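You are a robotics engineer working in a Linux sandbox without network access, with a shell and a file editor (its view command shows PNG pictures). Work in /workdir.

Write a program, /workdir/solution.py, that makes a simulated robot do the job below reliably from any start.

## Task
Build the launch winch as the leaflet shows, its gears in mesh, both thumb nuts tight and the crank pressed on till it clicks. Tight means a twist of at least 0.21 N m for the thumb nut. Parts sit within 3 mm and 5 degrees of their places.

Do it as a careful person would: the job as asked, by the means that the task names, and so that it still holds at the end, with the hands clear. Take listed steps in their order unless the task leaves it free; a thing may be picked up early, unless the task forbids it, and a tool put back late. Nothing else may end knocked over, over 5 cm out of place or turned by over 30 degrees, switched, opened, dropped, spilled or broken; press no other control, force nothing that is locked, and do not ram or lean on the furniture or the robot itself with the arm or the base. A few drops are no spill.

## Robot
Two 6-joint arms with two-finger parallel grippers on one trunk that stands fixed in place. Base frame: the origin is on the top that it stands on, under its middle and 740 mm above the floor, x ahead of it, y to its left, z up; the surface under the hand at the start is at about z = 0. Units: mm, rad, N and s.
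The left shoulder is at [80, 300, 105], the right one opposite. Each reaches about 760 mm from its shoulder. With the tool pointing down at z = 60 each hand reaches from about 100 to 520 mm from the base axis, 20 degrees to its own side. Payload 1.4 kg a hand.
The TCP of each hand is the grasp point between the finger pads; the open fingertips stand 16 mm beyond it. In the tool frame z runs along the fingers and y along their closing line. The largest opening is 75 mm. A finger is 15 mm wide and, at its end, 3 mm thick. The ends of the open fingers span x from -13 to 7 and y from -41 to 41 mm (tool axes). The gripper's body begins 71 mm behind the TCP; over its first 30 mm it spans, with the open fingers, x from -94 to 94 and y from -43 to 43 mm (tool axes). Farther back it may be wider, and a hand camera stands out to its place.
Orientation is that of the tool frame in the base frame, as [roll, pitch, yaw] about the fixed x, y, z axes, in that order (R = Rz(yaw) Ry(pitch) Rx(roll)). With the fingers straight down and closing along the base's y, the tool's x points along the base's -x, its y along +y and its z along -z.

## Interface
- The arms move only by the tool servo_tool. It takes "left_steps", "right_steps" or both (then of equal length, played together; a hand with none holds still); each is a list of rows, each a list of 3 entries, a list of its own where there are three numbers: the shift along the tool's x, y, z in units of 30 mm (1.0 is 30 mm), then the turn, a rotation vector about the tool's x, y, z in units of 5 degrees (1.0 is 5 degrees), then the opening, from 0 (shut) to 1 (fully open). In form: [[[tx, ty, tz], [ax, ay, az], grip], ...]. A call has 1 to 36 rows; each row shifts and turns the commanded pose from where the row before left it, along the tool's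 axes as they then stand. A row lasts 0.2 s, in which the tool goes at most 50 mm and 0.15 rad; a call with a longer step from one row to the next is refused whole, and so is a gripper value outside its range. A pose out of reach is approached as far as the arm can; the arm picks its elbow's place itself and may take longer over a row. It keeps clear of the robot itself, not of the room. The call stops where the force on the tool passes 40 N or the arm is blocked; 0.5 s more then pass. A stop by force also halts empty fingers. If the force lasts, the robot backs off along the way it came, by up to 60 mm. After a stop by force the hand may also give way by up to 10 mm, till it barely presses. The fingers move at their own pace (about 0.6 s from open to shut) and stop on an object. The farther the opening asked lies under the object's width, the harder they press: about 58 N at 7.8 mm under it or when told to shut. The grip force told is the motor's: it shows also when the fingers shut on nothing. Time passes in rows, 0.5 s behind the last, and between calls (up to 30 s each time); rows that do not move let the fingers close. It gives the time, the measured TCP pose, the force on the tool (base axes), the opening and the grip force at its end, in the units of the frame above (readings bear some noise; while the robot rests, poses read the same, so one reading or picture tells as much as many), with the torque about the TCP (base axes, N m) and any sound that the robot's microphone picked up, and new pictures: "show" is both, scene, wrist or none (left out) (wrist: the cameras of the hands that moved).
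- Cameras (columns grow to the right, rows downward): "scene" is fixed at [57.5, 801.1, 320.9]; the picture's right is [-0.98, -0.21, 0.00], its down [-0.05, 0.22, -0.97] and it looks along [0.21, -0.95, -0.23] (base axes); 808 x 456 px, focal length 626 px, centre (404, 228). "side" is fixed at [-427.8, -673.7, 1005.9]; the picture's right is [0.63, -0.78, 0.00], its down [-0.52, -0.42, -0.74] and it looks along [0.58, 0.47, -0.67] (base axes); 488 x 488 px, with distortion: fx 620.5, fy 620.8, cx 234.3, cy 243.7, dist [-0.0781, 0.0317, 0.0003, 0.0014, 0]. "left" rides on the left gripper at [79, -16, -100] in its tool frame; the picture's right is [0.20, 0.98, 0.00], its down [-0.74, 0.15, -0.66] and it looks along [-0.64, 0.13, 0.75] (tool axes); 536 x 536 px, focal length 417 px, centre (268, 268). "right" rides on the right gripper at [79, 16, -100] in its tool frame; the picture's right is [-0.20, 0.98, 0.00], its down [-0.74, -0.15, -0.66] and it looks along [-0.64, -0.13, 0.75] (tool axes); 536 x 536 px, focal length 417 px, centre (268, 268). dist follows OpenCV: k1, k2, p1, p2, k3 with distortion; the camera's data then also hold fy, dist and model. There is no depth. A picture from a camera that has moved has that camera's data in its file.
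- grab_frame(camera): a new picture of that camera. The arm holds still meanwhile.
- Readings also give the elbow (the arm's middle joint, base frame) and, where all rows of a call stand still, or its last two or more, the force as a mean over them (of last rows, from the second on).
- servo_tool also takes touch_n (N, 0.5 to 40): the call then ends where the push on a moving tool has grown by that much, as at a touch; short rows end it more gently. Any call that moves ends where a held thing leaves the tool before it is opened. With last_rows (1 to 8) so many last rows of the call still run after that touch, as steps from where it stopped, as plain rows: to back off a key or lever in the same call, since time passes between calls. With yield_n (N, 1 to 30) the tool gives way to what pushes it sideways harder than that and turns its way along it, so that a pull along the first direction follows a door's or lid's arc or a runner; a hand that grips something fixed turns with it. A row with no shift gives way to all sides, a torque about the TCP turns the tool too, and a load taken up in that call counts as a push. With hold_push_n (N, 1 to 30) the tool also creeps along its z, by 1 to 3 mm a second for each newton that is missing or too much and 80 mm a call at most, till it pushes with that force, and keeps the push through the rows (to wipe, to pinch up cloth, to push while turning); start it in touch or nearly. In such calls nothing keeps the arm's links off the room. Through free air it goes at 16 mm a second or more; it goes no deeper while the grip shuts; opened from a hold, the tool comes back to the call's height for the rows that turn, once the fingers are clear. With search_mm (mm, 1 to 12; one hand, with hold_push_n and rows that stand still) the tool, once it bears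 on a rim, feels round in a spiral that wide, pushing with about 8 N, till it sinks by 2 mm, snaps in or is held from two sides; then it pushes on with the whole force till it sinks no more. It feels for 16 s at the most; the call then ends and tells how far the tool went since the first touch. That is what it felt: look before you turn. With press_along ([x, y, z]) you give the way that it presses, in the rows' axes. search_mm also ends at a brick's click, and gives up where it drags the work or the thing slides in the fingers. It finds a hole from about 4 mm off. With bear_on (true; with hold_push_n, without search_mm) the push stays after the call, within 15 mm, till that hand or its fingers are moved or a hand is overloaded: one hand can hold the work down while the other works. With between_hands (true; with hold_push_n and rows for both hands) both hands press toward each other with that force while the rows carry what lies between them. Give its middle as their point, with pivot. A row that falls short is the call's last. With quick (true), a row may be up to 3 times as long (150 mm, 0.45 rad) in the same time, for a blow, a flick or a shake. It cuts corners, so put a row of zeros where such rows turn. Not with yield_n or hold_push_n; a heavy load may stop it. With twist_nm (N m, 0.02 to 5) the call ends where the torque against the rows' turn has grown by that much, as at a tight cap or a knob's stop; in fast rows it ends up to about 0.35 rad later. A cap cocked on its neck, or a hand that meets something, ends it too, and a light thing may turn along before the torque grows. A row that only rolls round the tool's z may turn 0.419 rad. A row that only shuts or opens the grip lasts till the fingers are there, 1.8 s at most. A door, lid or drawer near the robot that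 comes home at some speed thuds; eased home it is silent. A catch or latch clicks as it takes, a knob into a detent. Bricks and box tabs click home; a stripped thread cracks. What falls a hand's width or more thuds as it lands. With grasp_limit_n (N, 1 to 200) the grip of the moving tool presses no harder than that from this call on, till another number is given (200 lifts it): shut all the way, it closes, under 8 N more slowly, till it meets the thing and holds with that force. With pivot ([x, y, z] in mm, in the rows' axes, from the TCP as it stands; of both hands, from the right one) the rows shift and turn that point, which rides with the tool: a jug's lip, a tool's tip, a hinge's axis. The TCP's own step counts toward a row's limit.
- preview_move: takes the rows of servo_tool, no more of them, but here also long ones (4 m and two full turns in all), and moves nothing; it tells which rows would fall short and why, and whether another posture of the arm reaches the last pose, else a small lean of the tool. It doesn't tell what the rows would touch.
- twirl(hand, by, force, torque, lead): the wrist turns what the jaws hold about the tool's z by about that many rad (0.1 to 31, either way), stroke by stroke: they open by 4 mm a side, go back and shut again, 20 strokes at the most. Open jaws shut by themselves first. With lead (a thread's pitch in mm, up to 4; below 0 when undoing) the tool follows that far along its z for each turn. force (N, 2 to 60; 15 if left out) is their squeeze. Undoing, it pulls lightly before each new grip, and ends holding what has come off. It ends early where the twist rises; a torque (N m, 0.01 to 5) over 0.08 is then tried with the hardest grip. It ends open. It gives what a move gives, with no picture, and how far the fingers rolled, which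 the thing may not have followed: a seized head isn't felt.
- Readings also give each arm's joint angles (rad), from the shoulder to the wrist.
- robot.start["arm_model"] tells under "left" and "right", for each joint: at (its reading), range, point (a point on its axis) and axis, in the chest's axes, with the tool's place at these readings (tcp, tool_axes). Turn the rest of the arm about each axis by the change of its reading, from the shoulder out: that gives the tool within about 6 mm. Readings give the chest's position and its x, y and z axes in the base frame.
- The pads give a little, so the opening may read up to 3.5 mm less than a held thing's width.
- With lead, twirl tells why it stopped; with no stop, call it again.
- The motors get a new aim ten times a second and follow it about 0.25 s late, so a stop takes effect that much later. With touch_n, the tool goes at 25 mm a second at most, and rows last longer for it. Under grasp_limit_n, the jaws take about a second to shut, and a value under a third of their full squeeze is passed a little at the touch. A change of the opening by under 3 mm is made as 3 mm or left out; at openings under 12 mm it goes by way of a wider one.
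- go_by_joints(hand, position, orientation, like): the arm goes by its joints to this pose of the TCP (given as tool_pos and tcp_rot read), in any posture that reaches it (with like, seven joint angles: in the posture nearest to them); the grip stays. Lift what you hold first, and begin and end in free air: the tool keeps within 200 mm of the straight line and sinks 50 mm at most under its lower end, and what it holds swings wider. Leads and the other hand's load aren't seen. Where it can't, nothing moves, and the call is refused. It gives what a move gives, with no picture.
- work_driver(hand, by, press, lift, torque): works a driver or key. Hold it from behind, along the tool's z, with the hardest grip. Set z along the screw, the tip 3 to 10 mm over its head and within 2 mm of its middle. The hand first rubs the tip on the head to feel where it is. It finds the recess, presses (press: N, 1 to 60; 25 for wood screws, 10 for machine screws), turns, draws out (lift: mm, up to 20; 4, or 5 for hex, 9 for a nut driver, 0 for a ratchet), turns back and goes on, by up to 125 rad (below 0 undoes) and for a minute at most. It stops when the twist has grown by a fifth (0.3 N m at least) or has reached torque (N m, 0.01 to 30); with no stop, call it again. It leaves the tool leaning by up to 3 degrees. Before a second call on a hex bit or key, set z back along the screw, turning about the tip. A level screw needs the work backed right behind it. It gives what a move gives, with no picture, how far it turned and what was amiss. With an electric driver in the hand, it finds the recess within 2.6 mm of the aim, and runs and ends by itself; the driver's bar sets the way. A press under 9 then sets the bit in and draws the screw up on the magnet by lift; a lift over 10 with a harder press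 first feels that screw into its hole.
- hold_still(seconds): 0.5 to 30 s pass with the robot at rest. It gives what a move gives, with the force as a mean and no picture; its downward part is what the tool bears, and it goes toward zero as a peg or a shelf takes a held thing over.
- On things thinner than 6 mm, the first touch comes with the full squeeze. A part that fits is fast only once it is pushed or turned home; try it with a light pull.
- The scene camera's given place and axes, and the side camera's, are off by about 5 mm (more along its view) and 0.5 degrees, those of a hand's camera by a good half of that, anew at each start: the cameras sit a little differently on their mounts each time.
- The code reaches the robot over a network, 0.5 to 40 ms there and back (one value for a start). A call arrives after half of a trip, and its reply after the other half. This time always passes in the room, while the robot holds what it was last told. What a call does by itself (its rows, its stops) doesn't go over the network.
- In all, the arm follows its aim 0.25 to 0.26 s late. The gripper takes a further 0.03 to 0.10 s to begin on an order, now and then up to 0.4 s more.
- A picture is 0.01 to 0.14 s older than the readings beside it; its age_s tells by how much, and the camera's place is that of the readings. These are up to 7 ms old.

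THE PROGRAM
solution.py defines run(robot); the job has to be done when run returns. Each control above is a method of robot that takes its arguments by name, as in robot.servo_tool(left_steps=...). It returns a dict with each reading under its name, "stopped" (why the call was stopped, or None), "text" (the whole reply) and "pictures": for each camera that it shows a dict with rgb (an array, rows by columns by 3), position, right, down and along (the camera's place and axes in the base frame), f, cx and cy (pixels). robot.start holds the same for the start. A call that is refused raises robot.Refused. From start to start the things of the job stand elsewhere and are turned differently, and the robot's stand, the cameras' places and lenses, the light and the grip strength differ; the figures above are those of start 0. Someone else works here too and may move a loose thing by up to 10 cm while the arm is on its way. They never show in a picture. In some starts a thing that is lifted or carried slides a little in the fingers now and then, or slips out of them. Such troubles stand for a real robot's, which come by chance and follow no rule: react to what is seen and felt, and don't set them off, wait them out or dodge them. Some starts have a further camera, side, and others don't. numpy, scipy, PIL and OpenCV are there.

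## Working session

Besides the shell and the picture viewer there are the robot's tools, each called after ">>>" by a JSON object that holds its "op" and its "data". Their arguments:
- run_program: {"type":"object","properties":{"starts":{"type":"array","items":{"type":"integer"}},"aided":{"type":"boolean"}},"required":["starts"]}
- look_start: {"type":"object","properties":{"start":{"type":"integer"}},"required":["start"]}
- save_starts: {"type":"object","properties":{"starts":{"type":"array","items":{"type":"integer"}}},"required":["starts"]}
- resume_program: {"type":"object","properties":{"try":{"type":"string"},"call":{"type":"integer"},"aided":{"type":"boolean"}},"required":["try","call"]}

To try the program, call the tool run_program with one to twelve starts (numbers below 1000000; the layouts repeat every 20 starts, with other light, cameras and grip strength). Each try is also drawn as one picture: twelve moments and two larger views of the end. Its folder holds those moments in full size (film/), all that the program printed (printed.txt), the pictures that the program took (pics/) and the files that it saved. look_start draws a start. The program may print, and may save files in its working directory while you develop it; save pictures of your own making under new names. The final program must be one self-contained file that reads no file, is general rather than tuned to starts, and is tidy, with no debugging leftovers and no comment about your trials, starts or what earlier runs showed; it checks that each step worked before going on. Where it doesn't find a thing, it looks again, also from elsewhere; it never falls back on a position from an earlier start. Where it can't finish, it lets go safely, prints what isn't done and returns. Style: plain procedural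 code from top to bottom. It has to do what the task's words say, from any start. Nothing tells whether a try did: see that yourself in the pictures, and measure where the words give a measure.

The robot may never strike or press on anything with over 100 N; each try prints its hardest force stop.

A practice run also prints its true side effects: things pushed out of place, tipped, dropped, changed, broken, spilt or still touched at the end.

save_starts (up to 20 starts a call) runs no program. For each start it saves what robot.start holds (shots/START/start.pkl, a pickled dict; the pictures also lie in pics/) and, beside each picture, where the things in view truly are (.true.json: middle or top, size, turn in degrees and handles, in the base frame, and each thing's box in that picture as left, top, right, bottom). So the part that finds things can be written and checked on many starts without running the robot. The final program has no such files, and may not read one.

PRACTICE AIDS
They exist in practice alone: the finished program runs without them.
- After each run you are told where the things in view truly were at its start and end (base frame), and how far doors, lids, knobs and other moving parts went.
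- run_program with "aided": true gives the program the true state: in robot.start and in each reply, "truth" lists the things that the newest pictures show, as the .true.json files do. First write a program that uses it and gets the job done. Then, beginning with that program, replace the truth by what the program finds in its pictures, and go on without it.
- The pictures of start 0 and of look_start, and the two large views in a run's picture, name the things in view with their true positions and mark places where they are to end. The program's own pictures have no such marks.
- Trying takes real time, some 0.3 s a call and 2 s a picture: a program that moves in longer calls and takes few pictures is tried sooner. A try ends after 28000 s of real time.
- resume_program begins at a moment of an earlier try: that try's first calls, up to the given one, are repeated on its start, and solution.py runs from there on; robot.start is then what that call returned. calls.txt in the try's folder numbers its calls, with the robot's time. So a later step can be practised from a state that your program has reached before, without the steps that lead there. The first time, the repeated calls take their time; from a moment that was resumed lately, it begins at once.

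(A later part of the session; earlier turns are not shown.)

```bash
cd /workdir; cat src/g_parts.py
```

```text
# ---------------------------------------------------------------- finding the parts

# The parts that a blob of each colour may belong to, and the blob's least and greatest area in square mm.
BLOBS = {'orange': (('bridge',), 900, 9000), 'blue': (('blue gear',), 400, 4500),
         'green': (('green gear',), 400, 4500), 'red': (('drum', 'crank'), 50, 4500),
         'yellow': (('nut', 'pinion'), 150, 2600), 'white': (('short spacer', 'tall spacer'), 50, 750)}
COLOUR = {kind: colour for colour, (kinds, _, _) in BLOBS.items() for kind in kinds}
# The tilts, in degrees, at which a part may lie other than upright.
TILTS = {'pinion': (98,), 'short spacer': (90, 30), 'tall spacer': (90, 30), 'bridge': (),
         'blue gear': (15, 121, 180), 'green gear': (15, 128, 180), 'drum': (15, 120, 180), 'nut': (18, 48, 90, 180)}
# The crank's pitch and roll on either side, upright and nosed over; and on its back.
CRANK_RESTS = (((12, 92), (12, -92), (0, 0), (33.5, 0)), ((-40, 180),))
SURE, FAIR, LIKELY = 0.82, 0.72, 0.58
# The share of a part's edges that are black on black.
FAINT = {'crank': 0.12}
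NEAR = 240.0


def balance_white(view):
    """Takes the mat's colour in a registered picture as this camera's grey."""
    spots = carry(board_pose(), at_height(grid(1, 0.04) * (BOARD_HALF - 12) + BOARD_MIDDLE, BOARD_TOP))
    pixels = project(view, view.camera, spots)
    pixels = pixels[in_sight(view, pixels) & (distance_to('frame', board_pose(), spots) > 25)]
    if len(pixels) > 80:
        view.arm.grey = np.median(np.log(sample(view.rgb, pixels[None])[0] + 8), axis=0)


def paints(view):
    """Which pixels have each of the parts' colours."""
    red, green, blue = np.moveaxis(np.float32(np.log(view.rgb + 8) - view.arm.grey), 2, 0)
    warm, lime = red - green, green - blue
    light = cv2.morphologyEx(blue, cv2.MORPH_TOPHAT, np.ones((33, 33), np.uint8))
    masks = dict(blue=(warm < -0.3) & (lime < -0.35), green=(warm < -0.35) & (lime > 0.18),
                 red=(warm > 0.65) & (lime < 0.4), orange=(warm > 0.45) & (lime > 0.55),
                 yellow=(warm < 0.5) & (warm > -0.1) & (lime > 0.68),
                 white=(light > 0.25) & (blue > 0) & (np.abs(warm) < 0.13) & (np.abs(lime) < 0.2),
                 grey=(np.abs(warm) < 0.25) & (np.abs(lime) < 0.3),
                 black=(green < -0.7) & (np.abs(warm) < 0.3) & (np.abs(lime) < 0.35))
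    return {colour: mask & ~view.mask for colour, mask in masks.items()}


def silhouette(view, kind, T):
    mask = np.zeros(view.size, np.uint8)
    for p in solids(kind):
        points = carry(T, np.vstack([at_height(outline(p)[::2], height) for height in (p.low, p.high)]))
        if carry(inverse(view.camera), points)[:, 2].min() > 10:
            fill(mask, hull(project(view, view.camera, points)))
    return mask > 0


def grown(mask, by):
    return cv2.dilate(np.uint8(mask), np.ones((2 * by + 1, 2 * by + 1), np.uint8)) > 0


def covered_by(view, things):
    return np.any([view.mask] + [grown(silhouette(view, kind, T), 2) for kind, T in things if kind != 'frame'], axis=0)


def robot_mask(view):
    """Where the trunk, the arms' feet and the other arm are in a picture."""
    balls = [(*point, 60) for point in np.linspace((0, 0, 10), (-150, 0, 450), 12)]
    for arm in world.arms.values():
        tool, links, _ = chain(arm, joints_now(arm))
        corners = [links[0] * [1, 1, 0], *links[1:3 if arm is view.arm else None]]
        balls += [(*point, 48) for a, b in zip(corners, corners[1:]) for point in np.linspace(a, b, 8)]
        if arm is not view.arm:
            balls += [(*carry(tool, ball[:3]), ball[3] + 12) for ball in moving_balls(arm, opening_of(arm))[::3]]
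    mask = np.zeros(view.size, np.uint8)
    for *point, radius in balls:
        depth = carry(inverse(view.camera), point)[2]
        if depth > 1.5 * radius:
            cv2.circle(mask, np.int32(project(view, view.camera, point)).tolist(), int(radius * view.focal / depth), 1, -1)
    return mask > 0


def colour_match(view, kind, T, hidden):
    """The share of a part that has its colour, less the share of its surroundings that has it."""
    if kind not in COLOUR:
        return 1.0
    shape, paint = silhouette(view, kind, T), view.paints[COLOUR[kind]]
    halo = grown(shape, 5) & ~grown(shape, 2)
    if kind == 'crank':
        paint = paint | view.paints['black'] & shape
    inside, outside = ((paint & area & ~hidden).sum() / max((area & ~hidden).sum(), 20) for area in (shape, halo))
    if COLOUR[kind] == 'white':
        points = carry(T, skin(kind))
        top = 0.8 * points[points[:, 2] > points[:, 2].max() - 3] + 0.2 * carry(T, middle_of(kind))
        top[:, 2] += 0.1 * np.ptp(points[:, 2])
        inside = sample(np.float32(paint), project(view, view.camera, top)[None]).mean()
    if kind == 'bridge':
        yellow_ring = project(view, view.camera, carry(T, at_height(outline(ring(9.4, 0, (0, HOLES[0]))), 8)))
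        red_ring = project(view, view.camera, carry(T, at_height(outline(ring(9.4, 0, (0, HOLES[3]))), 8)))
        inside -= 0.6 * sample(np.float32(paint & ~hidden), yellow_ring[None]).mean() + sample(np.float32(view.paints['yellow']), red_ring[None]).mean()
    return inside - 2 * outside


def middle_of(kind):
    return np.array([0, 0, max(p.high for p in solids(kind)) / 2])


def place_of(part):
    return carry(part.pose, middle_of(part.kind))


def is_level(T):
    return abs(T[2, 2]) > np.cos(4 * DEG)


def bearers(things):
    """The broad solids that stand level and so may bear a part, each with its pose."""
    return [(p, T) for kind, T in [('mat', board_pose()), *things] if T[2, 2] > np.cos(4 * DEG)
            for p in solids(kind) if p.radius + p.half.max() > 14.5]


def landings(view, kind, T, others):
    """The poses along the line of sight at which a part rests on the table or on top of something, the highest first."""
    ray, points = unit(carry(T, middle_of(kind)) - view.camera[:3, 3]), carry(T, skin(kind))
    fall, broad = max(-ray[2], 0.05), bearers(others)
    slides = [(points[:, 2].min() - board_pose()[2, 3] - 0.4) / fall]
    for p, at in broad:
        ways = (points[:, 2] - at[2, 3] - p.high - 0.6) / fall
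        meets = (side_distance(p, carry(inverse(at), points + ways[:, None] * ray)) < 1.5) & (ways < slides[0])
        if meets.any():
            slides.append(ways[meets].min())
    slides = np.sort(slides)
    free = np.diff(slides, prepend=-np.inf) > 4
    for p, at in broad:
        local = carry(inverse(at), points + slides[:, None, None] * ray)
        free &= ~((side_distance(p, local) < -2) & (local[..., 2] > p.low - 1) & (local[..., 2] < p.high - 2)).any(1)
    return [shifted(T, slide * ray) for slide in (slides[free] if free.any() else slides[:1])]


def laid(view, kind, T, others):
    """The nearest pose along the line of sight at which a part rests on something."""
    return min(landings(view, kind, T, others), key=lambda landing: abs(landing[2, 3] - T[2, 3]))


def rests(kind, lot):
    """The ways in which a part may lie: lot 0 has the usual ones, lot 1 the rarer, lot 2 chance ones, as if it leant on something."""
    step = 15 if kind in ('crank', 'bridge', 'pinion') else 30
    headings = [spin(Z, yaw) for yaw in np.arange(0, 360, step) * DEG]
    if lot == 2 and kind == 'bridge':
        return [turn @ pose(turn=tilt) for turn in headings for tilt in world.chance.normal(0, (0.15, 0.4, 0), (30, 3))]
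    if lot == 2:
        return [pose(turn=turn) for turn in Rotation.random(1500 if kind == 'crank' else 400, world.chance).as_rotvec()]
    if kind == 'crank':
        return [turn @ spin(Y, pitch * DEG) @ spin(X, roll * DEG) for turn in headings for pitch, roll in CRANK_RESTS[lot]]
    level = headings if kind == 'bridge' else headings[:1]
    return [turn @ spin(Y, tilt * DEG) for tilt in TILTS[kind] for turn in (headings if tilt < 180 else level)] if lot else level


def footprint(view, mask):
    """A mask's middle on the ground, and a complex number whose angle is twice its heading and whose size tells how slim it is."""
    spots = on_level(view, np.argwhere(mask[::2, ::2])[:, ::-1] * 2, 20)
    middle = spots.mean(0)
    around = (spots - middle) @ [1, 1j, 0]
    return middle, (around ** 2).sum() / (np.abs(around) ** 2 + 1e-9).sum()


def guesses_at(view, kind, turns, blob, others, hidden):
    """A part in the likeliest of these orientations, resting where its colour covers a blob."""
    pixel, (middle, slimness), starts, guesses = np.argwhere(blob).mean(0)[::-1], footprint(view, blob), [], []
    all_painted = kind != 'crank' and COLOUR[kind] != 'white'
    for turn in turns:
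        anchor = np.array([KNOB, 0, 29]) if kind == 'crank' else middle_of(kind) * (1 if all_painted or not is_level(turn) else 1.8)
        spot = on_level(view, pixel, BOARD_TOP + carry(turn, anchor)[2] - carry(turn, skin(kind))[:, 2].min())
        starts += landings(view, kind, pose(spot) @ turn @ pose(-anchor), others)
    for T in starts:
        overlap = colour_match(view, kind, T, hidden) if kind == 'crank' else 0.0
        for _ in range(3 * all_painted):
            shape = silhouette(view, kind, T) & ~hidden
            overlap = (shape & blob).sum() / (shape | blob).sum()
            if overlap < 0.15:
                break
            at, slim = footprint(view, shape)
            swing = np.angle(slimness / slim) / 2 * (abs(slimness) > 0.7 and (kind == 'bridge' or not is_level(T)))
            T = laid(view, kind, shifted(turned_about(T, at, np.clip(swing, -0.1, 0.1) * Z), middle - at), others)
        guesses.append((overlap, T))
    guesses.sort(key=lambda guess: -guess[0])
    poses = [T for _, T in guesses[:6 if all_painted else 20 if kind == 'crank' else None]]
    if kind == 'bridge' and poses:
        return [poses[0] @ spin(Z, turn) @ pose(along * Y) for turn in (0, np.pi) for along in range(-100, 101, 5)]
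    return poses


def in_own_axes(T, spread):
    """The covariance, in a pose's own axes, for shifts and turns of this spread along the base's."""
    R = np.kron(np.eye(2), T[:3, :3])
    return R.T @ np.diag(np.square(spread)) @ R


def teeth_of(kind):
    return [p.teeth for p in SHAPES[kind] if p.teeth]


def matched(view, kind, poses, others, reach):
    """These poses, each shifted to where its edges show best; the best first."""
    trials = []
    for T in poses:
        points, ways = visible_edges(view, view.camera, kind, T, others)
        if len(points) > 12:
            score, moved = best_shift(view, inverse(view.camera) @ T, points, ways, reach, max(1.0, reach / 6))
            trials.append((score, shifted(T, carry(view.camera @ moved, middle_of(kind)) - carry(T, middle_of(kind)))))
    return [T for _, T in sorted(trials, key=lambda trial: -trial[0])]


def fit_part(view, kind, T, doubt, others, centre=None):
    """Fits a part's edges, trying each way that its teeth may stand. Gives its pose and the share of edges found."""
    def sights(at):
        return [(view, view.camera, *visible_edges(view, view.camera, kind, at, others))]

    teeth = teeth_of(kind)
    rounds = [np.arange(-2, 3) / 5 / teeth[0], np.arange(-3, 4) / 28][:len(teeth)] if teeth else [np.zeros(1)]
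    centre, found = T if centre is None else centre, 0.0
    for turns, reach, reaches in zip(rounds, (2, 0), ((4, 3, 2, 2), (2, 2))):
        for start in matched(view, kind, [T @ spin(Z, 2 * np.pi * turn) for turn in turns], others, reach)[:1]:
            turn = spin(Z, offset(centre, start)[5] if teeth else 0)
            R = np.kron(np.eye(2), turn[:3, :3])
            centre, doubt = centre @ turn, R.T @ doubt @ R
            T, _, found = fit_edges(sights, start, doubt, reaches, centre)
    return T, found


def share_shown(view, kind, T, others):
    """How much of a part is in the picture and not hidden."""
    points = carry(T, skin(kind))
    shown = in_sight(view, project(view, view.camera, points))
    for other, at in others:
        shown &= ~hidden_by(other, at, view.camera[:3, 3], points + 1.5 * Z, 0.5)
    return shown.mean()


def steady(kind, T, others):
    """Whether a part's weight lies over the points where it touches something."""
    points = carry(T, skin(kind))
    gaps = np.min([points[:, 2] - ground_at(points)] + [distance_to(other, at, points) for other, at in others], axis=0)
    feet = points[gaps < max(gaps.min(), 0) + 3.5, :2]
    return cv2.pointPolygonTest(hull(feet), tuple(points[:, :2].mean(0)), True) > -5


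def oddness(view, kind, T, others, hidden):
    """What speaks against a fitted part: a wrong colour, little of it in sight, no support, something in its place."""
    lying = laid(view, kind, T, others)
    core = 0.7 * carry(T, skin(kind)) + 0.3 * carry(T, middle_of(kind))
    built = [('frame', board_pose())] + [(part.kind, part.pose) for part in world.parts if part.fixed]
    return (0.8 * max(0.65 - colour_match(view, kind, T, hidden), 0)
            + 0.7 * max((0.3 if kind == 'bridge' else 0.6) - share_shown(view, kind, T, others), 0)
            + 0.02 * min(abs(T[2, 3] - lying[2, 3]), 6) + 0.04 * (T[2, 2] < np.cos(4 * DEG)) + 0.12 * (not steady(kind, lying, others))
            + 0.3 * any(distance_to(other, at, core).min() < -3 for other, at in built))


def fit_lying(view, kind, poses, others, hidden, reach):
    """The best of these guesses for a part on the ground, fitted: its merit, kind and pose."""
    fits, (height, lean) = [(0.0, kind, None)], (1.5, 0.3 * DEG) if view.registered else (3.5, 1.0 * DEG)
    for T in matched(view, kind, poses, others, reach)[:3]:
        for rank, tilt in enumerate((lean,) if is_level(T) else (2 * DEG, 8 * DEG, 8 * DEG)):
            lying = laid(view, kind, aligned(T, np.sign(T[2, 2]) * Z) if is_level(T) else T, others)
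            T, found = fit_part(view, kind, lying, in_own_axes(lying, (4, 4, height, tilt, tilt, 8 * DEG)), others)
            if found > 0.4:
                fits.append((found + FAINT.get(kind, 0) - oddness(view, kind, T, others, hidden) - 0.015 * rank, kind, T))
    return max(fits, key=lambda fit: fit[0])


def fit_blob(view, kinds, blob, others, hidden):
    """The part that best explains a blob of colour: its merit, kind and pose."""
    pixel = np.argwhere(blob).mean(0)[::-1]
    distance = np.linalg.norm(on_level(view, pixel, 20) - view.camera[:3, 3])
    known = [part for part in world.parts + [new_part('bridge', board_pose() @ pose(BRIDGE_REST))]
             if not part.fixed and (silhouette(view, part.kind, part.pose) & blob).any()]
    cut = (grown(blob, 2) & view.mask).any() or blob[[0, -1]].any() or blob[:, [0, -1]].any()
    thorough = not cut or distance < NEAR or kinds[0] == 'bridge'
    fits = []
    for lot in (None, 0, 1, 2)[:2 + thorough + (distance < NEAR and not world.astray.isdisjoint(kinds))]:
        for kind in kinds:
            poses = ([part.pose for part in known if part.kind == kind] if lot is None
                     else guesses_at(view, kind, rests(kind, lot), blob, others, hidden))
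            fits.append(fit_lying(view, kind, poses, others, hidden, 6 * view.focal / distance))
        best = max(fits, key=lambda fit: fit[0])
        if best[0] > (FAIR if lot == 1 else SURE if thorough else LIKELY) and (lot is not None or COLOUR[kinds[0]] != 'white'):
            break
    return best


def within_bounds(view, spot, distance, margin):
    """Whether a spot is near enough to the camera, and not on the leaflet or beyond the board's surroundings."""
    return np.linalg.norm(spot - view.camera[:3, 3]) < distance and room_in_bounds(pose(spot)[None], np.zeros((1, 4)))[0] > margin


def blobs_of(view, colour, taken):
    """The blobs of a colour that are of a part's size, near enough, and not explained yet."""
    kinds, least, most = BLOBS[colour]
    paint = cv2.morphologyEx(np.uint8(view.paints[colour]), cv2.MORPH_CLOSE, np.ones((3, 3), np.uint8))
    count, labels, stats, pixels = cv2.connectedComponentsWithStats(paint)
    for label in np.argsort(-stats[1:, cv2.CC_STAT_AREA]) + 1:
        spot = on_level(view, pixels[label], 20)
        away, size = spot - view.camera[:3, 3], stats[label, cv2.CC_STAT_AREA]
        area = size * ((away @ view.camera[:3, 2]) / view.focal) ** 2 * (unit(away) @ view.camera[:3, 2])
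        if size > 40 and least < area < most and within_bounds(view, spot, 450, -12) and taken[labels == label].mean() < 0.6:
            yield labels == label, area


def new_part(kind, T, merit=LIKELY, view=0, distance=500.0):
    """A loose part, with how well, in which picture and from how far it was seen."""
    return SimpleNamespace(kind=kind, pose=T, fixed=False, step=None, merit=merit, view=view, distance=distance)


def note_part(view, merit, kind, T):
    """Enters a find in the list of parts, unless it was seen better before."""
    find = new_part(kind, T, merit, view.number, np.linalg.norm(carry(T, middle_of(kind)) - view.camera[:3, 3]))
    same = [part for part in world.parts if not part.fixed and COLOUR.get(part.kind) == COLOUR.get(kind)
            and np.linalg.norm(place_of(part) - place_of(find)) < (60 if kind == 'bridge' else 18)]
    if not same:
        world.parts.append(find)
    elif find.distance < NEAR or find.merit - find.distance / 1000 > same[0].merit - same[0].distance / 1000:
        vars(same[0]).update(vars(find))
    else:
        same[0].view = view.number


def loose_parts(kind):
    return [part for part in world.parts if part.kind == kind and not part.fixed]


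def forget(part):
    world.parts = [other for other in world.parts if other is not part]


def gone_astray(kind, spot):
    """Notes that a part may now lie anyhow, somewhere near this spot."""
    world.astray.add(kind)
    world.missed = spot


def plainly_shown(view, part):
    """Whether a part's place is in the picture, near, and not hidden."""
    share = share_shown(view, part.kind, part.pose, things_in(view, but=part))
    return share > (0.4 if part.kind == 'bridge' else 0.8) and np.linalg.norm(place_of(part) - view.camera[:3, 3]) < 330


def see_parts(view):
    """Brings the list of loose parts up to date with a picture."""
    taken = robot_mask(view)
    for colour, (kinds, _, _) in BLOBS.items():
        loose = [part for part in world.parts if not part.fixed and part.kind in kinds]
        others = [(kind, T) for kind, T in things_in(view) if not any(T is part.pose for part in loose)]
        hidden = covered_by(view, others) | frame_marks(view)
        explained = taken | hidden
        for blob, area in blobs_of(view, colour, explained):
            fitting = [kind for kind in kinds if colour != 'red' or (kind == 'drum') == (area > 450)]
            merit, kind, T = fit_blob(view, fitting, blob, others, hidden)
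            if merit > LIKELY:
                note_part(view, merit, kind, T)
                explained |= grown(silhouette(view, kind, T), 3)
            else:
                view.puzzles.append((fitting, on_level(view, np.argwhere(blob).mean(0)[::-1], 20)))
        for part in loose:
            if part.view != view.number and plainly_shown(view, part):
                nearer = np.linalg.norm(place_of(part) - view.camera[:3, 3]) < part.distance
                if colour_match(view, part.kind, part.pose, hidden) < 0.15 or nearer and part.merit < 0.7:
                    forget(part)


def frame_marks(view):
    """Where the frame's rings, posts and label are in a picture."""
    mask = np.zeros(view.size, np.uint8)
    marks = [prism(15, PLATE_TOP, PLATE_TOP, (0, y)) for y in HOLES[::3]] + [prism(9, PLATE_TOP, STUD_TOP, (0, y)) for y in POSTS]
    for p in marks + [prism(0.5, BOARD_TOP + 3, PLATE_TOP - 2, (-36, 0), (0, 55))]:
        points = carry(board_pose(), np.vstack([at_height(outline(p), height) for height in (p.low, p.high)]))
        if carry(inverse(view.camera), points)[:, 2].min() > 10:
            fill(mask, hull(project(view, view.camera, points)))
    return mask > 0


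def stands_at(view, kind, T, others, play=0.6):
    """Fits a part that should stand at this pose, held at its foot. Gives its pose and its merit."""
    T, found = fit_part(view, kind, T, np.diag(np.r_[play, play, 1.5, 2 * DEG, 2 * DEG, 8 * DEG] ** 2), others)
    return T, found + FAINT.get(kind, 0) - 0.8 * max(0.5 - colour_match(view, kind, T, covered_by(view, others)), 0)


def check_place(view, part):
    """Whether a fitted part shows in its place; if so, its pose is updated."""
    T, merit = stands_at(view, part.kind, part.pose, things_in(view, but=part))
    good = merit > 0.55 and abs(T[2, 3] - part.pose[2, 3]) < (4.0 if part.kind in ('nut', 'crank') else 2.5)
    if good:
        part.pose, part.merit = T, merit
    return good


def see_axles(view):
    """Checks the holes of the rack for axles."""
    for at in RACK:
        T = board_pose() @ pose((*at, BOARD_TOP))
        there = [part for part in loose_parts('axle') if np.linalg.norm(place_of(part) - carry(T, middle_of('axle'))) < 8]
        part = there[0] if there else new_part('axle', T)
        distance = np.linalg.norm(place_of(part) - view.camera[:3, 3])
        others = things_in(view, but=part)
        shown, every = visible_edges(view, view.camera, 'axle', T, others)[0], edges_of('axle', T, view.camera[:3, 3])[0]
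        if distance < 300 and len(shown) > 0.4 * len(every):
            T, merit = stands_at(view, 'axle', T, others, 0.6 if view.registered else 2.0)
            if merit > 0.7:
                note_part(view, merit, 'axle', T)
            elif merit < 0.4 and view.registered:
                forget(part)


def in_rack(part):
    return is_level(part.pose) and min(np.linalg.norm(carry(inverse(board_pose()), place_of(part))[:2] - RACK, axis=1)) < 8


def grey_bars(view, free):
    """Where bars of an axle's size, streaked lengthwise, show on the ground: middles and headings, the clearest first."""
    middle = on_level(view, view.centre, 20)
    pixels = project(view, view.camera, middle + at_height(grid(250, 1), 0).reshape(501, 501, 3))
    free = sample(np.float32(free), pixels) * in_sight(view, pixels)
    level, finds = np.dstack([sample(view.tones.mean(2), pixels), free]), []
    for yaw in np.arange(0, 180, 6):
        turn = cv2.getRotationMatrix2D((250, 250), float(yaw), 1)
        tones, free = cv2.split(cv2.warpAffine(level, turn, (501, 501)))
        free = cv2.erode(free, np.ones((3, 9)))
        across, along = (np.abs(cv2.blur(np.gradient(tones, axis=axis), (9, 1))) for axis in (0, 1))
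        streaks = np.clip((across - 2 * along - 0.03) / 0.15, 0, 1) * free
        inner, outer = (cv2.blur(streaks, size) / np.maximum(cv2.blur(free, size), 0.6) for size in ((64, 11), (96, 27)))
        score = inner - 0.9 * outer
        for row, column in np.argwhere((score == cv2.dilate(score, np.ones((21, 41)))) & (score > 0.2)):
            x, y = cv2.invertAffineTransform(turn) @ (column, row, 1) - 250
            finds.append((score[row, column], middle + (x, y, 0), yaw * DEG))
    bars = []
    for _, spot, yaw in sorted(finds, key=lambda find: -find[0]):
        if all(np.linalg.norm(spot - other) > 25 for other, _ in bars) and within_bounds(view, spot, 380, 10):
            bars.append((spot, yaw))
    return bars


def rod_likeness(view, T, hidden):
    """How much more an axle's shading changes past its ends than along it."""
    across = unit(np.cross(T[:3, 2], T[:3, 3] - view.camera[:3, 3]))
    along = np.arange(-14, 85, 2)
    pixels = project(view, view.camera, T[:3, 3] + along[:, None, None] * T[:3, 2] + np.arange(-4, 5)[:, None] * across)
    tones, free = sample(view.tones, pixels), (in_sight(view, pixels) & (sample(np.float32(hidden), pixels) == 0)).all(1)
    body, ends = free & (np.abs(along - 35) < 32), [free & (along < -4), free & (along > 74)]
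    if body.sum() < 14 or not any(end.any() for end in ends):
        return 0.0
    change = np.sqrt(((tones - np.median(tones[body], axis=0)) ** 2).mean((1, 2)))
    past = [np.median(change[end]) for end in ends if end.any()]
    return min(past) / (np.percentile(change[body], 75) + 0.1) * len(past) / 2


def see_stray_axles(view):
    """Looks for axles that lie or stand outside the rack."""
    lying = [part for part in loose_parts('axle') if not in_rack(part)]
    others = [(kind, T) for kind, T in things_in(view) if not any(T is part.pose for part in lying)]
    hidden = covered_by(view, others) | frame_marks(view) | robot_mask(view)
    guesses = [[part.pose] for part in lying]
    for spot, yaw in grey_bars(view, view.paints['grey'] & ~hidden)[:5]:
        turns = [pose(spot) @ spin(Z, yaw) @ spin(Y, tilt * DEG) for tilt in (90, 74, 106)]
        guesses += [[laid(view, 'axle', turn @ pose((0, 0, along - 35)), others) for along in range(-20, 21, 4)] for turn in turns]
        away = unit((spot - view.camera[:3, 3]) * [1, 1, 0])
        if abs(wrapped(heading(away) - yaw, np.pi)) < 10 * DEG:
            guesses.append([T for back in range(0, 70, 4) for T in landings(view, 'axle', pose(spot - back * away), others)])
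    fits = [fit_lying(view, 'axle', poses, others, hidden, 8) for poses in guesses]
    fits = [(merit - 0.3 * max(1.1 - rod_likeness(view, T, hidden), 0), T) for merit, _, T in fits if merit > LIKELY]
    for merit, T in sorted(fits, key=lambda fit: -fit[0]):
        if merit > 0.65 and hidden[silhouette(view, 'axle', T)].mean() < 0.5:
            note_part(view, merit, 'axle', T)
            hidden |= grown(silhouette(view, 'axle', T), 3)
```

```bash
cd /workdir; cat src/h_search.py src/i_plan.py
```

```text
# ---------------------------------------------------------------- looking about

# How far the tool leans, how high over a point it is and how far short of it, for a close look.
CLOSE_LOOKS = ((4, 60, 25), (4, 90, 45), (20, 70, 30), (32, 80, 40), (-10, 90, 50), (10, 130, 80), (25, 130, 100))


def outlooks(arm):
    """High poses from which the hand's camera overlooks the table."""
    tools = []
    for swing in SIDE[arm.hand] * np.arange(-100, 41, 20) * DEG:
        for radius, height, lean in ((230, 180, 0), (260, 210, 15), (330, 145, 0), (370, 175, 15), (450, 140, 20)):
            spot = arm.points[0] * [1, 1, 0] + (radius * np.cos(swing), radius * np.sin(swing), height)
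            tools += [pose(spot) @ tool_turn(swing, lean * DEG) @ spin(Z, roll * DEG) for roll in (-105, -70, -35, 0, 35, 70, 105)]
    tools = np.array(tools)
    joints = readings_for(arm, tools)
    fitting = leeway(arm, joints) > JOINT_MARGIN
    return tools[fitting][free_room(arm, joints[fitting]) > 25]


def spots_in_sight(view, camera, spots):
    """Which of these spots the camera shows near enough, with room round them: a frame's, till that is found."""
    away, span = spots - camera[:3, 3], 18 if world.board_found else 85
    seen = (np.linalg.norm(away, axis=1) < 400) & (unit(away)[:, 2] < -0.45) & (away @ camera[:3, 2] > 50)
    for shift in ((18, span, 0), (18, -span, 0), (-18, span, 0), (-18, -span, 0), (0, 0, 40)):
        seen &= in_sight(view, project(view, camera, spots + shift))
    return seen


def best_outlook(spots, weights, arms):
    """The arm and the pose that show most of the weighted spots, for little travel."""
    options = []
    for arm in arms:
        now = tool_now(arm)
        for tool in outlooks(arm):
            camera = tool @ camera_mount(arm)
            nearness = 1.4 - np.linalg.norm(spots - camera[:3, 3], axis=1) / 500
            shown = (weights * nearness)[spots_in_sight(arm.lens, camera, spots)].sum()
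            way = np.linalg.norm(tool[:3, 3] - now[:3, 3]) + 150 * np.linalg.norm(offset(now, tool)[3:]) + 300 * arm.parked
            options.append((shown / (1 + way / 1500 + setback(arm, tool[None])[0]) * world.chance.uniform(0.85, 1), arm, tool))
    return max(options, key=lambda option: option[0])[1:]


def look_over(spots, weights, arms=None):
    """Takes the picture that shows most of the weighted spots, and lowers the weights of those it shows."""
    arm, tool = best_outlook(spots, weights, arms or world.arms.values())
    weights[spots_in_sight(arm.lens, tool @ camera_mount(arm), spots)] *= 0.08
    arm.grip = 1.0
    travel(arm, tool)
    return look(arm)


def table_spots():
    """Spots on the table where a part may lie."""
    spots = at_height(grid(700, 20), 10)
    spots = spots[(spots[:, 0] > -30) & (spots[:, 0] < 560)]
    if world.board_found:
        spots = spots[room_in_bounds(np.array([pose(spot) for spot in spots]), np.zeros((1, 4))) > -10]
    return spots


def frame_hint(picture):
    """Roughly where the frame stands, going by the orange bridge beside it in the fixed camera's picture."""
    view = SimpleNamespace(focal=picture['f'], centre=np.array([picture['cx'], picture['cy']]))
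    spots = np.dstack([*np.meshgrid(np.arange(200, 480, 4), np.arange(-500, 500, 4)), np.full((250, 70), 25)])
    pixels = project(view, axes_pose([picture['right'], picture['down'], picture['along']], picture['position']), spots)
    red, green, blue = np.moveaxis(np.log(sample(np.float32(picture['rgb']), pixels) + 8), 2, 0)
    orange = (red - green > 0.55) & (green - blue > 0.5) & (np.abs(pixels - view.centre) < view.centre).all(-1)
    bar = cv2.GaussianBlur(np.float32(orange), (0, 0), sigmaX=3, sigmaY=22, borderType=cv2.BORDER_CONSTANT)
    return spots.reshape(-1, 3)[bar.argmax()] - BRIDGE_REST


def get_bearings():
    """Finds the board, and lets each camera see the frame well so that its arm's model is corrected."""
    spots = table_spots()
    weights = np.exp(-((spots[:, 0] - 280) / 130) ** 2 - (spots[:, 1] / 400) ** 2)
    weights += 30 * np.exp(-(np.linalg.norm(spots - frame_hint(world.robot.start['pictures']['scene']), axis=1) / 40) ** 2)
    for _ in range(24):
        if not world.board_found:
            look_over(spots, weights)
    if not world.board_found:
        raise Trouble('the frame is not to be found')
    if not loose_parts('bridge'):
        world.parts.append(new_part('bridge', board_pose() @ pose(BRIDGE_REST)))
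    for arm in sorted(world.arms.values(), key=lambda arm: arm.parked):
        marks = [(0, y, PLATE_TOP) for y in (*HOLES, *HOLES[::3], *POSTS)]
        weights, good = np.ones(len(marks)), 0
        for _ in range(6):
            if good < 2:
                good += look_over(carry(board_pose(), marks), weights, [arm]).registered
                weights += 0.1 * world.chance.random(len(marks))


def likely_spots():
    """The spots on the table, weighted by how near to the board they are."""
    spots = table_spots()
    margin = np.abs(carry(inverse(board_pose()), spots)[:, :2] - BOARD_MIDDLE) - BOARD_HALF
    return spots, np.exp(-(np.maximum(margin.max(1), 0) / 90) ** 2)


def survey():
    """Looks the board and its surroundings over, so that all that stands there is known."""
    spots, weights = likely_spots()
    for _ in range(10):
        if weights.mean() > 0.09:
            look_over(spots, weights)


def look_closely(point):
    """Takes a picture of a point from near by."""
    options = []
    for arm in world.arms.values():
        tools = np.array([pose(point + up * Z) @ tool_turn(yaw, lean * DEG) @ pose(aside * X) for yaw in ANY_WAY
                          for lean, up, aside in CLOSE_LOOKS])
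        joints = readings_for(arm, tools)
        fitting = leeway(arm, joints) > JOINT_MARGIN
        for tool, room in zip(tools[fitting], free_room(arm, joints[fitting]) if fitting.any() else ()):
            eye = (tool @ camera_mount(arm))[:3, 3]
            hidden = any(hidden_by(kind, T, eye, point[None], 3.0)[0] for kind, T in obstacles() if np.linalg.norm(T[:3, 3] - point) > 30)
            if room > 18:
                cost = np.linalg.norm(eye - point) / 100 + hidden + 0.3 * arm.parked + setback(arm, tool[None])[0] + world.chance.uniform(0, 0.5)
                options.append((cost + 0.2 * np.linalg.norm(offset(tool_now(arm), tool)[3:]), arm, tool))
    if not options:
        raise Trouble('the place is out of reach')
    _, arm, tool = min(options, key=lambda option: option[0])
    arm.grip = 1.0
    travel(arm, tool)
    return look(arm)


def inspect(part):
    """Looks closely at a part that was seen from afar, and forgets it if it isn't there."""
    if look_closely(place_of(part)).number != part.view:
        forget(part)
    part.distance = min(part.distance, NEAR)


def locate(kind, toward):
    """A loose part of this kind, the nearer to this point the better; looks about for one if none is known."""
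    spots, weights = likely_spots()
    if world.missed is not None:
        weights += 12 * np.exp(-(np.linalg.norm((spots - world.missed)[:, :2], axis=1) / 90) ** 2)
    if kind == 'axle' and kind not in world.astray:
        weights += 8 * (np.linalg.norm(spots - carry(board_pose(), (*RACK[1], 0)), axis=1) < 60)
    for looks in range(30):
        strayed = kind == 'axle' and kind in world.astray and sum(part.kind == kind for part in world.parts) < 3
        if loose_parts(kind) and not (strayed and looks < 5):
            return max(loose_parts(kind), key=lambda part: part.merit - part.distance / 1500
                       - np.linalg.norm(place_of(part) - toward) / 1000)
        twins = [part for part in world.parts if not part.fixed and part.distance > NEAR and 'spacer' in part.kind]
        if twins and 'spacer' in kind:
            inspect(twins[0])
            continue
        if looks > 2:
            world.astray.add(kind)
        weights += 0.02 * weights.max() * (looks % 10 == 9)
        puzzles = [spot for kinds, spot in look_over(spots, weights).puzzles if kind in kinds]
        if puzzles and kind in world.astray and not loose_parts(kind):
            look_closely(world.chance.choice(puzzles))
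    raise Trouble(f'no {kind} is to be found')
# ---------------------------------------------------------------- planning a carry

ANY_WAY, LENGTHWISE = np.arange(0, 360, 15) * DEG, np.array([0, 180]) * DEG


def grip(width, height, beyond, at=0.0, turn=None, headings=ANY_WAY):
    """A place to hold a part by: its width, its axes in the part's, and how far beyond the TCP it lies."""
    return SimpleNamespace(width=width, frame=pose((at, 0, height), 0 * Z if turn is None else turn), beyond=beyond,
                           headings=headings, flat=turn is not None)


GRIPS = {
    'axle': [grip(10, 52, 5), grip(10, 60, 11), grip(10, 42, 11)],
    'pinion': [grip(15.8, 50, 5), grip(10, 75, 11), grip(15.8, 45, 11)],
    'short spacer': [grip(18, 6.3, 11.5)],
    'tall spacer': [grip(18, 11, 8)],
    'blue gear': [grip(16, 33, 5), grip(16, 38, 9)],
    'green gear': [grip(16, 28, 7.5), grip(16, 31, 10)],
    'drum': [grip(38.2, 25.6, 7), grip(38.2, 25.6, 10), grip(30.2, 16, 9)],
    'bridge': [grip(26, 4, beyond, turn=Z * np.pi / 2, headings=LENGTHWISE) for beyond in (8, 11)],
    'nut': [grip(27, 9.4, 9.5)],
    'crank': [grip(21.4, 11, 8, headings=LENGTHWISE), grip(12.8, 29.5, 11, KNOB),
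              *[grip(17, 8.5, 9, turn=X * side * np.pi / 2, headings=LENGTHWISE) for side in (1, -1)]],
}
LEANS, BEST_LEAN = range(-176, 181, 8), 8 * DEG
EITHER_WAY_UP = ('axle', 'short spacer', 'tall spacer')
# From what tilt, in degrees, a part surely settles on its foot when it is let go.
SETTLES = {'blue gear': 48, 'green gear': 52, 'drum': 48, 'nut': 20, 'short spacer': 35, 'tall spacer': 14, 'crank': 10}
GAP, HOVER = 7.0, 24.0
# Beyond these leans the camera shows badly where a part is that is being fitted, which costs so much.
CLEAR_LEANS, UNCLEAR = (-27 * DEG, 46 * DEG), 20.0


def make_goal(T, entry, headings=ANY_WAY, period=0.0, swings=(0,)):
    """Where a part is to go, how far above that it starts to engage, and how it may be turned there.

    headings are turns about its own axis, swings about the upright. If its heading matters,
    period tells after what angle it fits again.
    """
    turns = [inverse(T) @ turned_about(T, T[:3, 3], swing * Z) @ spin(Z, angle) for swing in swings for angle in headings]
    return SimpleNamespace(at=inverse(board_pose()) @ T, entry=entry, turns=np.array(turns), period=period)


def goal_pose(goal):
    return board_pose() @ goal.at


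def plain_pose(part):
    """A part's pose without the turn about its own axis, where that doesn't matter for a grasp."""
    if part.kind in ('bridge', 'crank') or part.pose[2, 2] < -0.9:
        return part.pose
    return aligned(pose(part.pose[:3, 3]), part.pose[:3, 2])


def lean_of(tools):
    return np.arctan2(-tools[..., 2, 0], -tools[..., 2, 2])


def way_out(tools):
    """The direction nearest to straight up in which the open fingers can leave a part."""
    closing = tools[..., :3, 1]
    return unit(Z - closing * closing[..., 2:])


def moved_out(tools, distance):
    tools = tools.copy()
    tools[..., :3, 3] += distance * way_out(tools)
    return tools


def tips_lack(arm, tools, opening, things):
    """How much higher these tool poses have to be for the fingertips to clear what is under them."""
    tips = hand_balls(arm, opening)[:24]
    return np.maximum(1.2 - np.minimum(room_over_ground(tools, tips), room_from(things, tools, tips)), 0)


def awkwardness(arm, stages, opening, things):
    """A cost for each of many tool poses, taken through these stages; inf where out of reach or blocked."""
    balls = hand_balls(arm, opening)
    tips, rest = balls[balls[:, 2] > 8], balls[balls[:, 2] <= 8]
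    joints = [readings_for(arm, tools) for tools in stages]
    slack = np.min([leeway(arm, each) for each in joints], axis=0)
    costs = np.where(slack > JOINT_MARGIN, 0.15 / np.maximum(slack, 0.01), np.inf)
    room, guard = np.full((2, len(costs)), 30.0)
    for tools, each in zip(stages, joints):
        live = np.isfinite(costs)
        if live.any():
            at = tools[live]
            room[live] = np.min([room[live], room_from(things, at, rest), room_over_ground(at, rest),
                                 room_in_bounds(at, rest) + 8], axis=0)
            guard[live] = np.minimum(guard[live], room_from_robot(arm, each[live], opening))
            touching = np.minimum(room_from(things, at, tips), room_over_ground(at, tips)) < 0.2
            costs[np.flatnonzero(live)[touching | (room[live] < 2.5) | (guard[live] < TIGHTEST)]] = np.inf
    costs += sum(setback(arm, tools) for tools in (stages[0], stages[-1])) + np.maximum(20 - guard, 0) ** 2 / 200
    return costs + 6 / np.maximum(room, 1) + np.abs(lean_of(stages[0]) - BEST_LEAN) / (32 * DEG) + 3 * np.abs(stages[0][:, 2, 1])


def best_place(arm, in_hand, width, goal, things):
    """The cost and the tool's pose for the best way to bring a part, held like this, to its goal."""
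    tools = goal_pose(goal) @ goal.turns @ inverse(in_hand)
    tools = tools[(np.abs(tools[:, 2, 1]) < 0.35) & (tools[:, 2, 2] < (0 if goal.entry else -0.55))]
    if not len(tools):
        return np.inf, None
    lack = np.minimum(tips_lack(arm, tools, width + GAP, things), 4.0)
    stages = [shifted(tools, up * Z) for up in np.linspace(0, goal.entry + HOVER, 3 + int(goal.entry / 20))]
    stages[0][:, 2, 3] += lack
    costs = awkwardness(arm, stages, width + GAP, things) + lack / 2
    costs += UNCLEAR * (goal.entry > 0) * ((lean_of(tools) < CLEAR_LEANS[0]) | (lean_of(tools) > CLEAR_LEANS[1]))
    lens = SimpleNamespace(**vars(arm.lens))
    lens.mask = hand_mask(lens, arm, width)
    marks = carry(board_pose(), edges_of('frame', np.eye(4), 500 * Z)[0][::4])
    for i in np.flatnonzero(costs < costs.min() + 2):
        camera = shifted(tools[i], goal.entry * Z) @ camera_mount(arm)
        near = np.linalg.norm(marks - camera[:3, 3], axis=1) < 300
        costs[i] += 20 / (10 + (in_sight(lens, project(lens, camera, marks)) & near).sum())
    return costs.min(), tools[costs.argmin()]


def best_carry(part, goal, arms=None, but=None):
    """The easiest way for one hand to take a part to its goal, or None."""
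    things, plain, best = obstacles(but or part), plain_pose(part), None
    options = [(abs(lean * DEG - BEST_LEAN) / (16 * DEG) * is_level(plain) + 0.6 * min(rank, 1), rank, lean, hold)
               for lean in LEANS for rank, hold in enumerate(GRIPS[part.kind])]
    for least, rank, lean, hold in sorted(options, key=lambda option: option[0]):
        if best and best.cost < least + 0.9:
            break
        tools = plain @ hold.frame @ np.array([tool_turn(yaw, lean * DEG) for yaw in hold.headings]) @ pose(-hold.beyond * Z)
        tools = tools[(tools[:, 2, 2] < -0.5) & (np.abs(tools[:, 2, 1]) < 0.5)]
        for arm in (arms or world.arms.values()) if len(tools) else ():
            lack = tips_lack(arm, tools, hold.width + 2 * GAP, things)
            picks = moved_out(tools, lack[:, None])
            fitting = (lack < 3.5) & (room_from([(part.kind, plain)], picks, hand_balls(arm, hold.width + 3)) > 0.5)
            if not fitting.any():
                continue
            picks, lack = picks[fitting], lack[fitting]
            costs = awkwardness(arm, [moved_out(picks, up) for up in (0, 18, 40)], hold.width + 2 * GAP, things)
            alike = picks[:, :3, 0] @ tool_now(arm)[:3, 0]
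            sight = np.linspace((0, 0, hold.beyond, 0), (*arm.mount[:3, 3] - 40 * Z, 0), 14)[2:-3]
            costs += np.maximum(2 - room_from(things, picks, sight) / 8, 0)
            costs += 0.6 * min(rank, 1) + lack / 4 + 0.2 * (1 - alike) - 0.7 * (alike > np.cos(6 * DEG))
            for i in np.argsort(costs)[:3 if part.kind in ('crank', 'bridge') else 1]:
                if costs[i] < (best.cost if best else np.inf):
                    cost = costs[i] + best_place(arm, inverse(picks[i]) @ plain, hold.width, goal, things)[0]
                    if cost < (best.cost if best else np.inf):
                        best = SimpleNamespace(cost=cost, arm=arm, tool=picks[i], pose=part.pose, hold=hold, goal=goal)
    return best


def plan_carry(part, goal, arms=None, but=None):
    """The best carry; a lying part whose ends are alike is taken to lie whichever way round suits better."""
    plan = best_carry(part, goal, arms, but)
    if part.kind in EITHER_WAY_UP and abs(part.pose[2, 2]) < 0.7:
        twin = new_part(part.kind, part.pose @ pose(2 * middle_of(part.kind), np.pi * X))
        other = best_carry(twin, goal, arms, but or part)
        if other and (not plan or other.cost < plan.cost):
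            plan = other
    return plan


def free_spots(part):
    """Spots on the mat where a part has room round it."""
    spots = np.array([board_pose() @ pose((*xy, BOARD_TOP)) for xy in BOARD_MIDDLE + grid(300, 20)
                      if (np.abs(xy - BOARD_MIDDLE) < BOARD_HALF - 45).all()])
    girth = max(p.radius for p in solids(part.kind)) if part.pose[2, 2] > 0.5 else 30
    return spots[room_from(obstacles(but=part), spots, np.array([[0, 0, 8, girth], [0, 0, 40, girth]])) > 22, :3, 3]


def resting(kind, turn, spot):
    """A part in this orientation with its middle over a spot that it rests on."""
    T = pose(-carry(turn, middle_of(kind))) @ turn
    return shifted(T, spot - carry(T, skin(kind))[:, 2].min() * Z)


def bridge_rest():
    return make_goal(board_pose() @ pose(BRIDGE_REST), 0, (0,), 2 * np.pi)


def standing_stops(kind, spot):
    """Goals for standing a part on a spot: upright, or so little tilted that it settles."""
    stops = [make_goal(pose(spot), 0)]
    if kind in SETTLES:
        headings = np.array([-105, -90, -75, 75, 90, 105]) * DEG if kind == 'crank' else ANY_WAY
        stops.append(make_goal(resting(kind, spin(Y, SETTLES[kind] * DEG), spot), 0, headings, swings=ANY_WAY[::2]))
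    return stops


def lying_stops(part, spot, outward):
    """Goals for laying a part on a spot so that it points another way, or for rolling it off its head."""
    turn = pose(turn=turn_of(plain_pose(part)))
    if turn[2, 2] < -0.8 and part.kind != 'crank':
        return [make_goal(resting(part.kind, spin(Y, TILTS[part.kind][-2] * DEG), spot), 0, swings=ANY_WAY[::2])]
    return [make_goal(resting(part.kind, spin(Z, outward + way - heading(turn[:3, 2])) @ turn, spot), 0,
                      (0,) if part.kind == 'crank' else ANY_WAY) for way in (0, np.pi)]


def cheapest(plans):
    return min(filter(None, plans), key=lambda plan: plan.cost, default=None)


def relay_spots(part, goal):
    """Free spots that are handy between a part and its goal, well apart, the handiest first."""
    def reach(point):
        return np.array([np.linalg.norm((point - arm.points[0])[:2]) for arm in world.arms.values()])

    def stretch(spot):
        ends = place_of(part), goal_pose(goal)[:3, 3]
        return sum(np.maximum(reach(spot), reach(end)).min() + 0.3 * abs(reach(spot)[reach(end).argmin()] - 320)
                   for end in ends) + 0.1 * np.linalg.norm(spot - ends[0])

    spots = []
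    for spot in sorted(free_spots(part), key=stretch):
        if len(spots) < 8 and all(np.linalg.norm(spot - other) > 55 for other in spots):
            spots.append(spot)
    return spots


def best_relay(part, goal):
    """A carry to a free spot from where the part can go on to its goal or is nearer to that; or None."""
    def via(first, onward, otherwise):
        first.cost = first.cost / 2 + (onward.cost if onward else otherwise)
        return first

    if part.kind == 'bridge':
        return plan_carry(part, bridge_rest())
    spots, relays = relay_spots(part, goal), []
    for rank, spot in enumerate(spots if part.kind != 'axle' else ()):
        first = cheapest(plan_carry(part, stop) for stop in standing_stops(part.kind, spot))
        if first:
            relays.append(via(first, plan_carry(new_part(part.kind, pose(spot)), goal, but=part), 60 + rank))
        if rank > 0 and any(relay.cost < UNCLEAR for relay in relays):
            return cheapest(relays)
    for rank, spot in enumerate(spots if part.pose[2, 2] < 0.7 else ()):
        foot = min((arm.points[0] for arm in world.arms.values()), key=lambda point: np.linalg.norm(point - spot))
        for stop in lying_stops(part, spot, heading(spot - foot)):
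            first, there = plan_carry(part, stop), new_part(part.kind, goal_pose(stop))
            onward = [goal] if part.kind == 'axle' else standing_stops(part.kind, spot)
            if first:
                relays.append(via(first, cheapest(plan_carry(there, each, but=part) for each in onward), 70 + rank))
        if rank > 0 and any(relay.cost < 50 for relay in relays):
            break
    return cheapest(relays)
```

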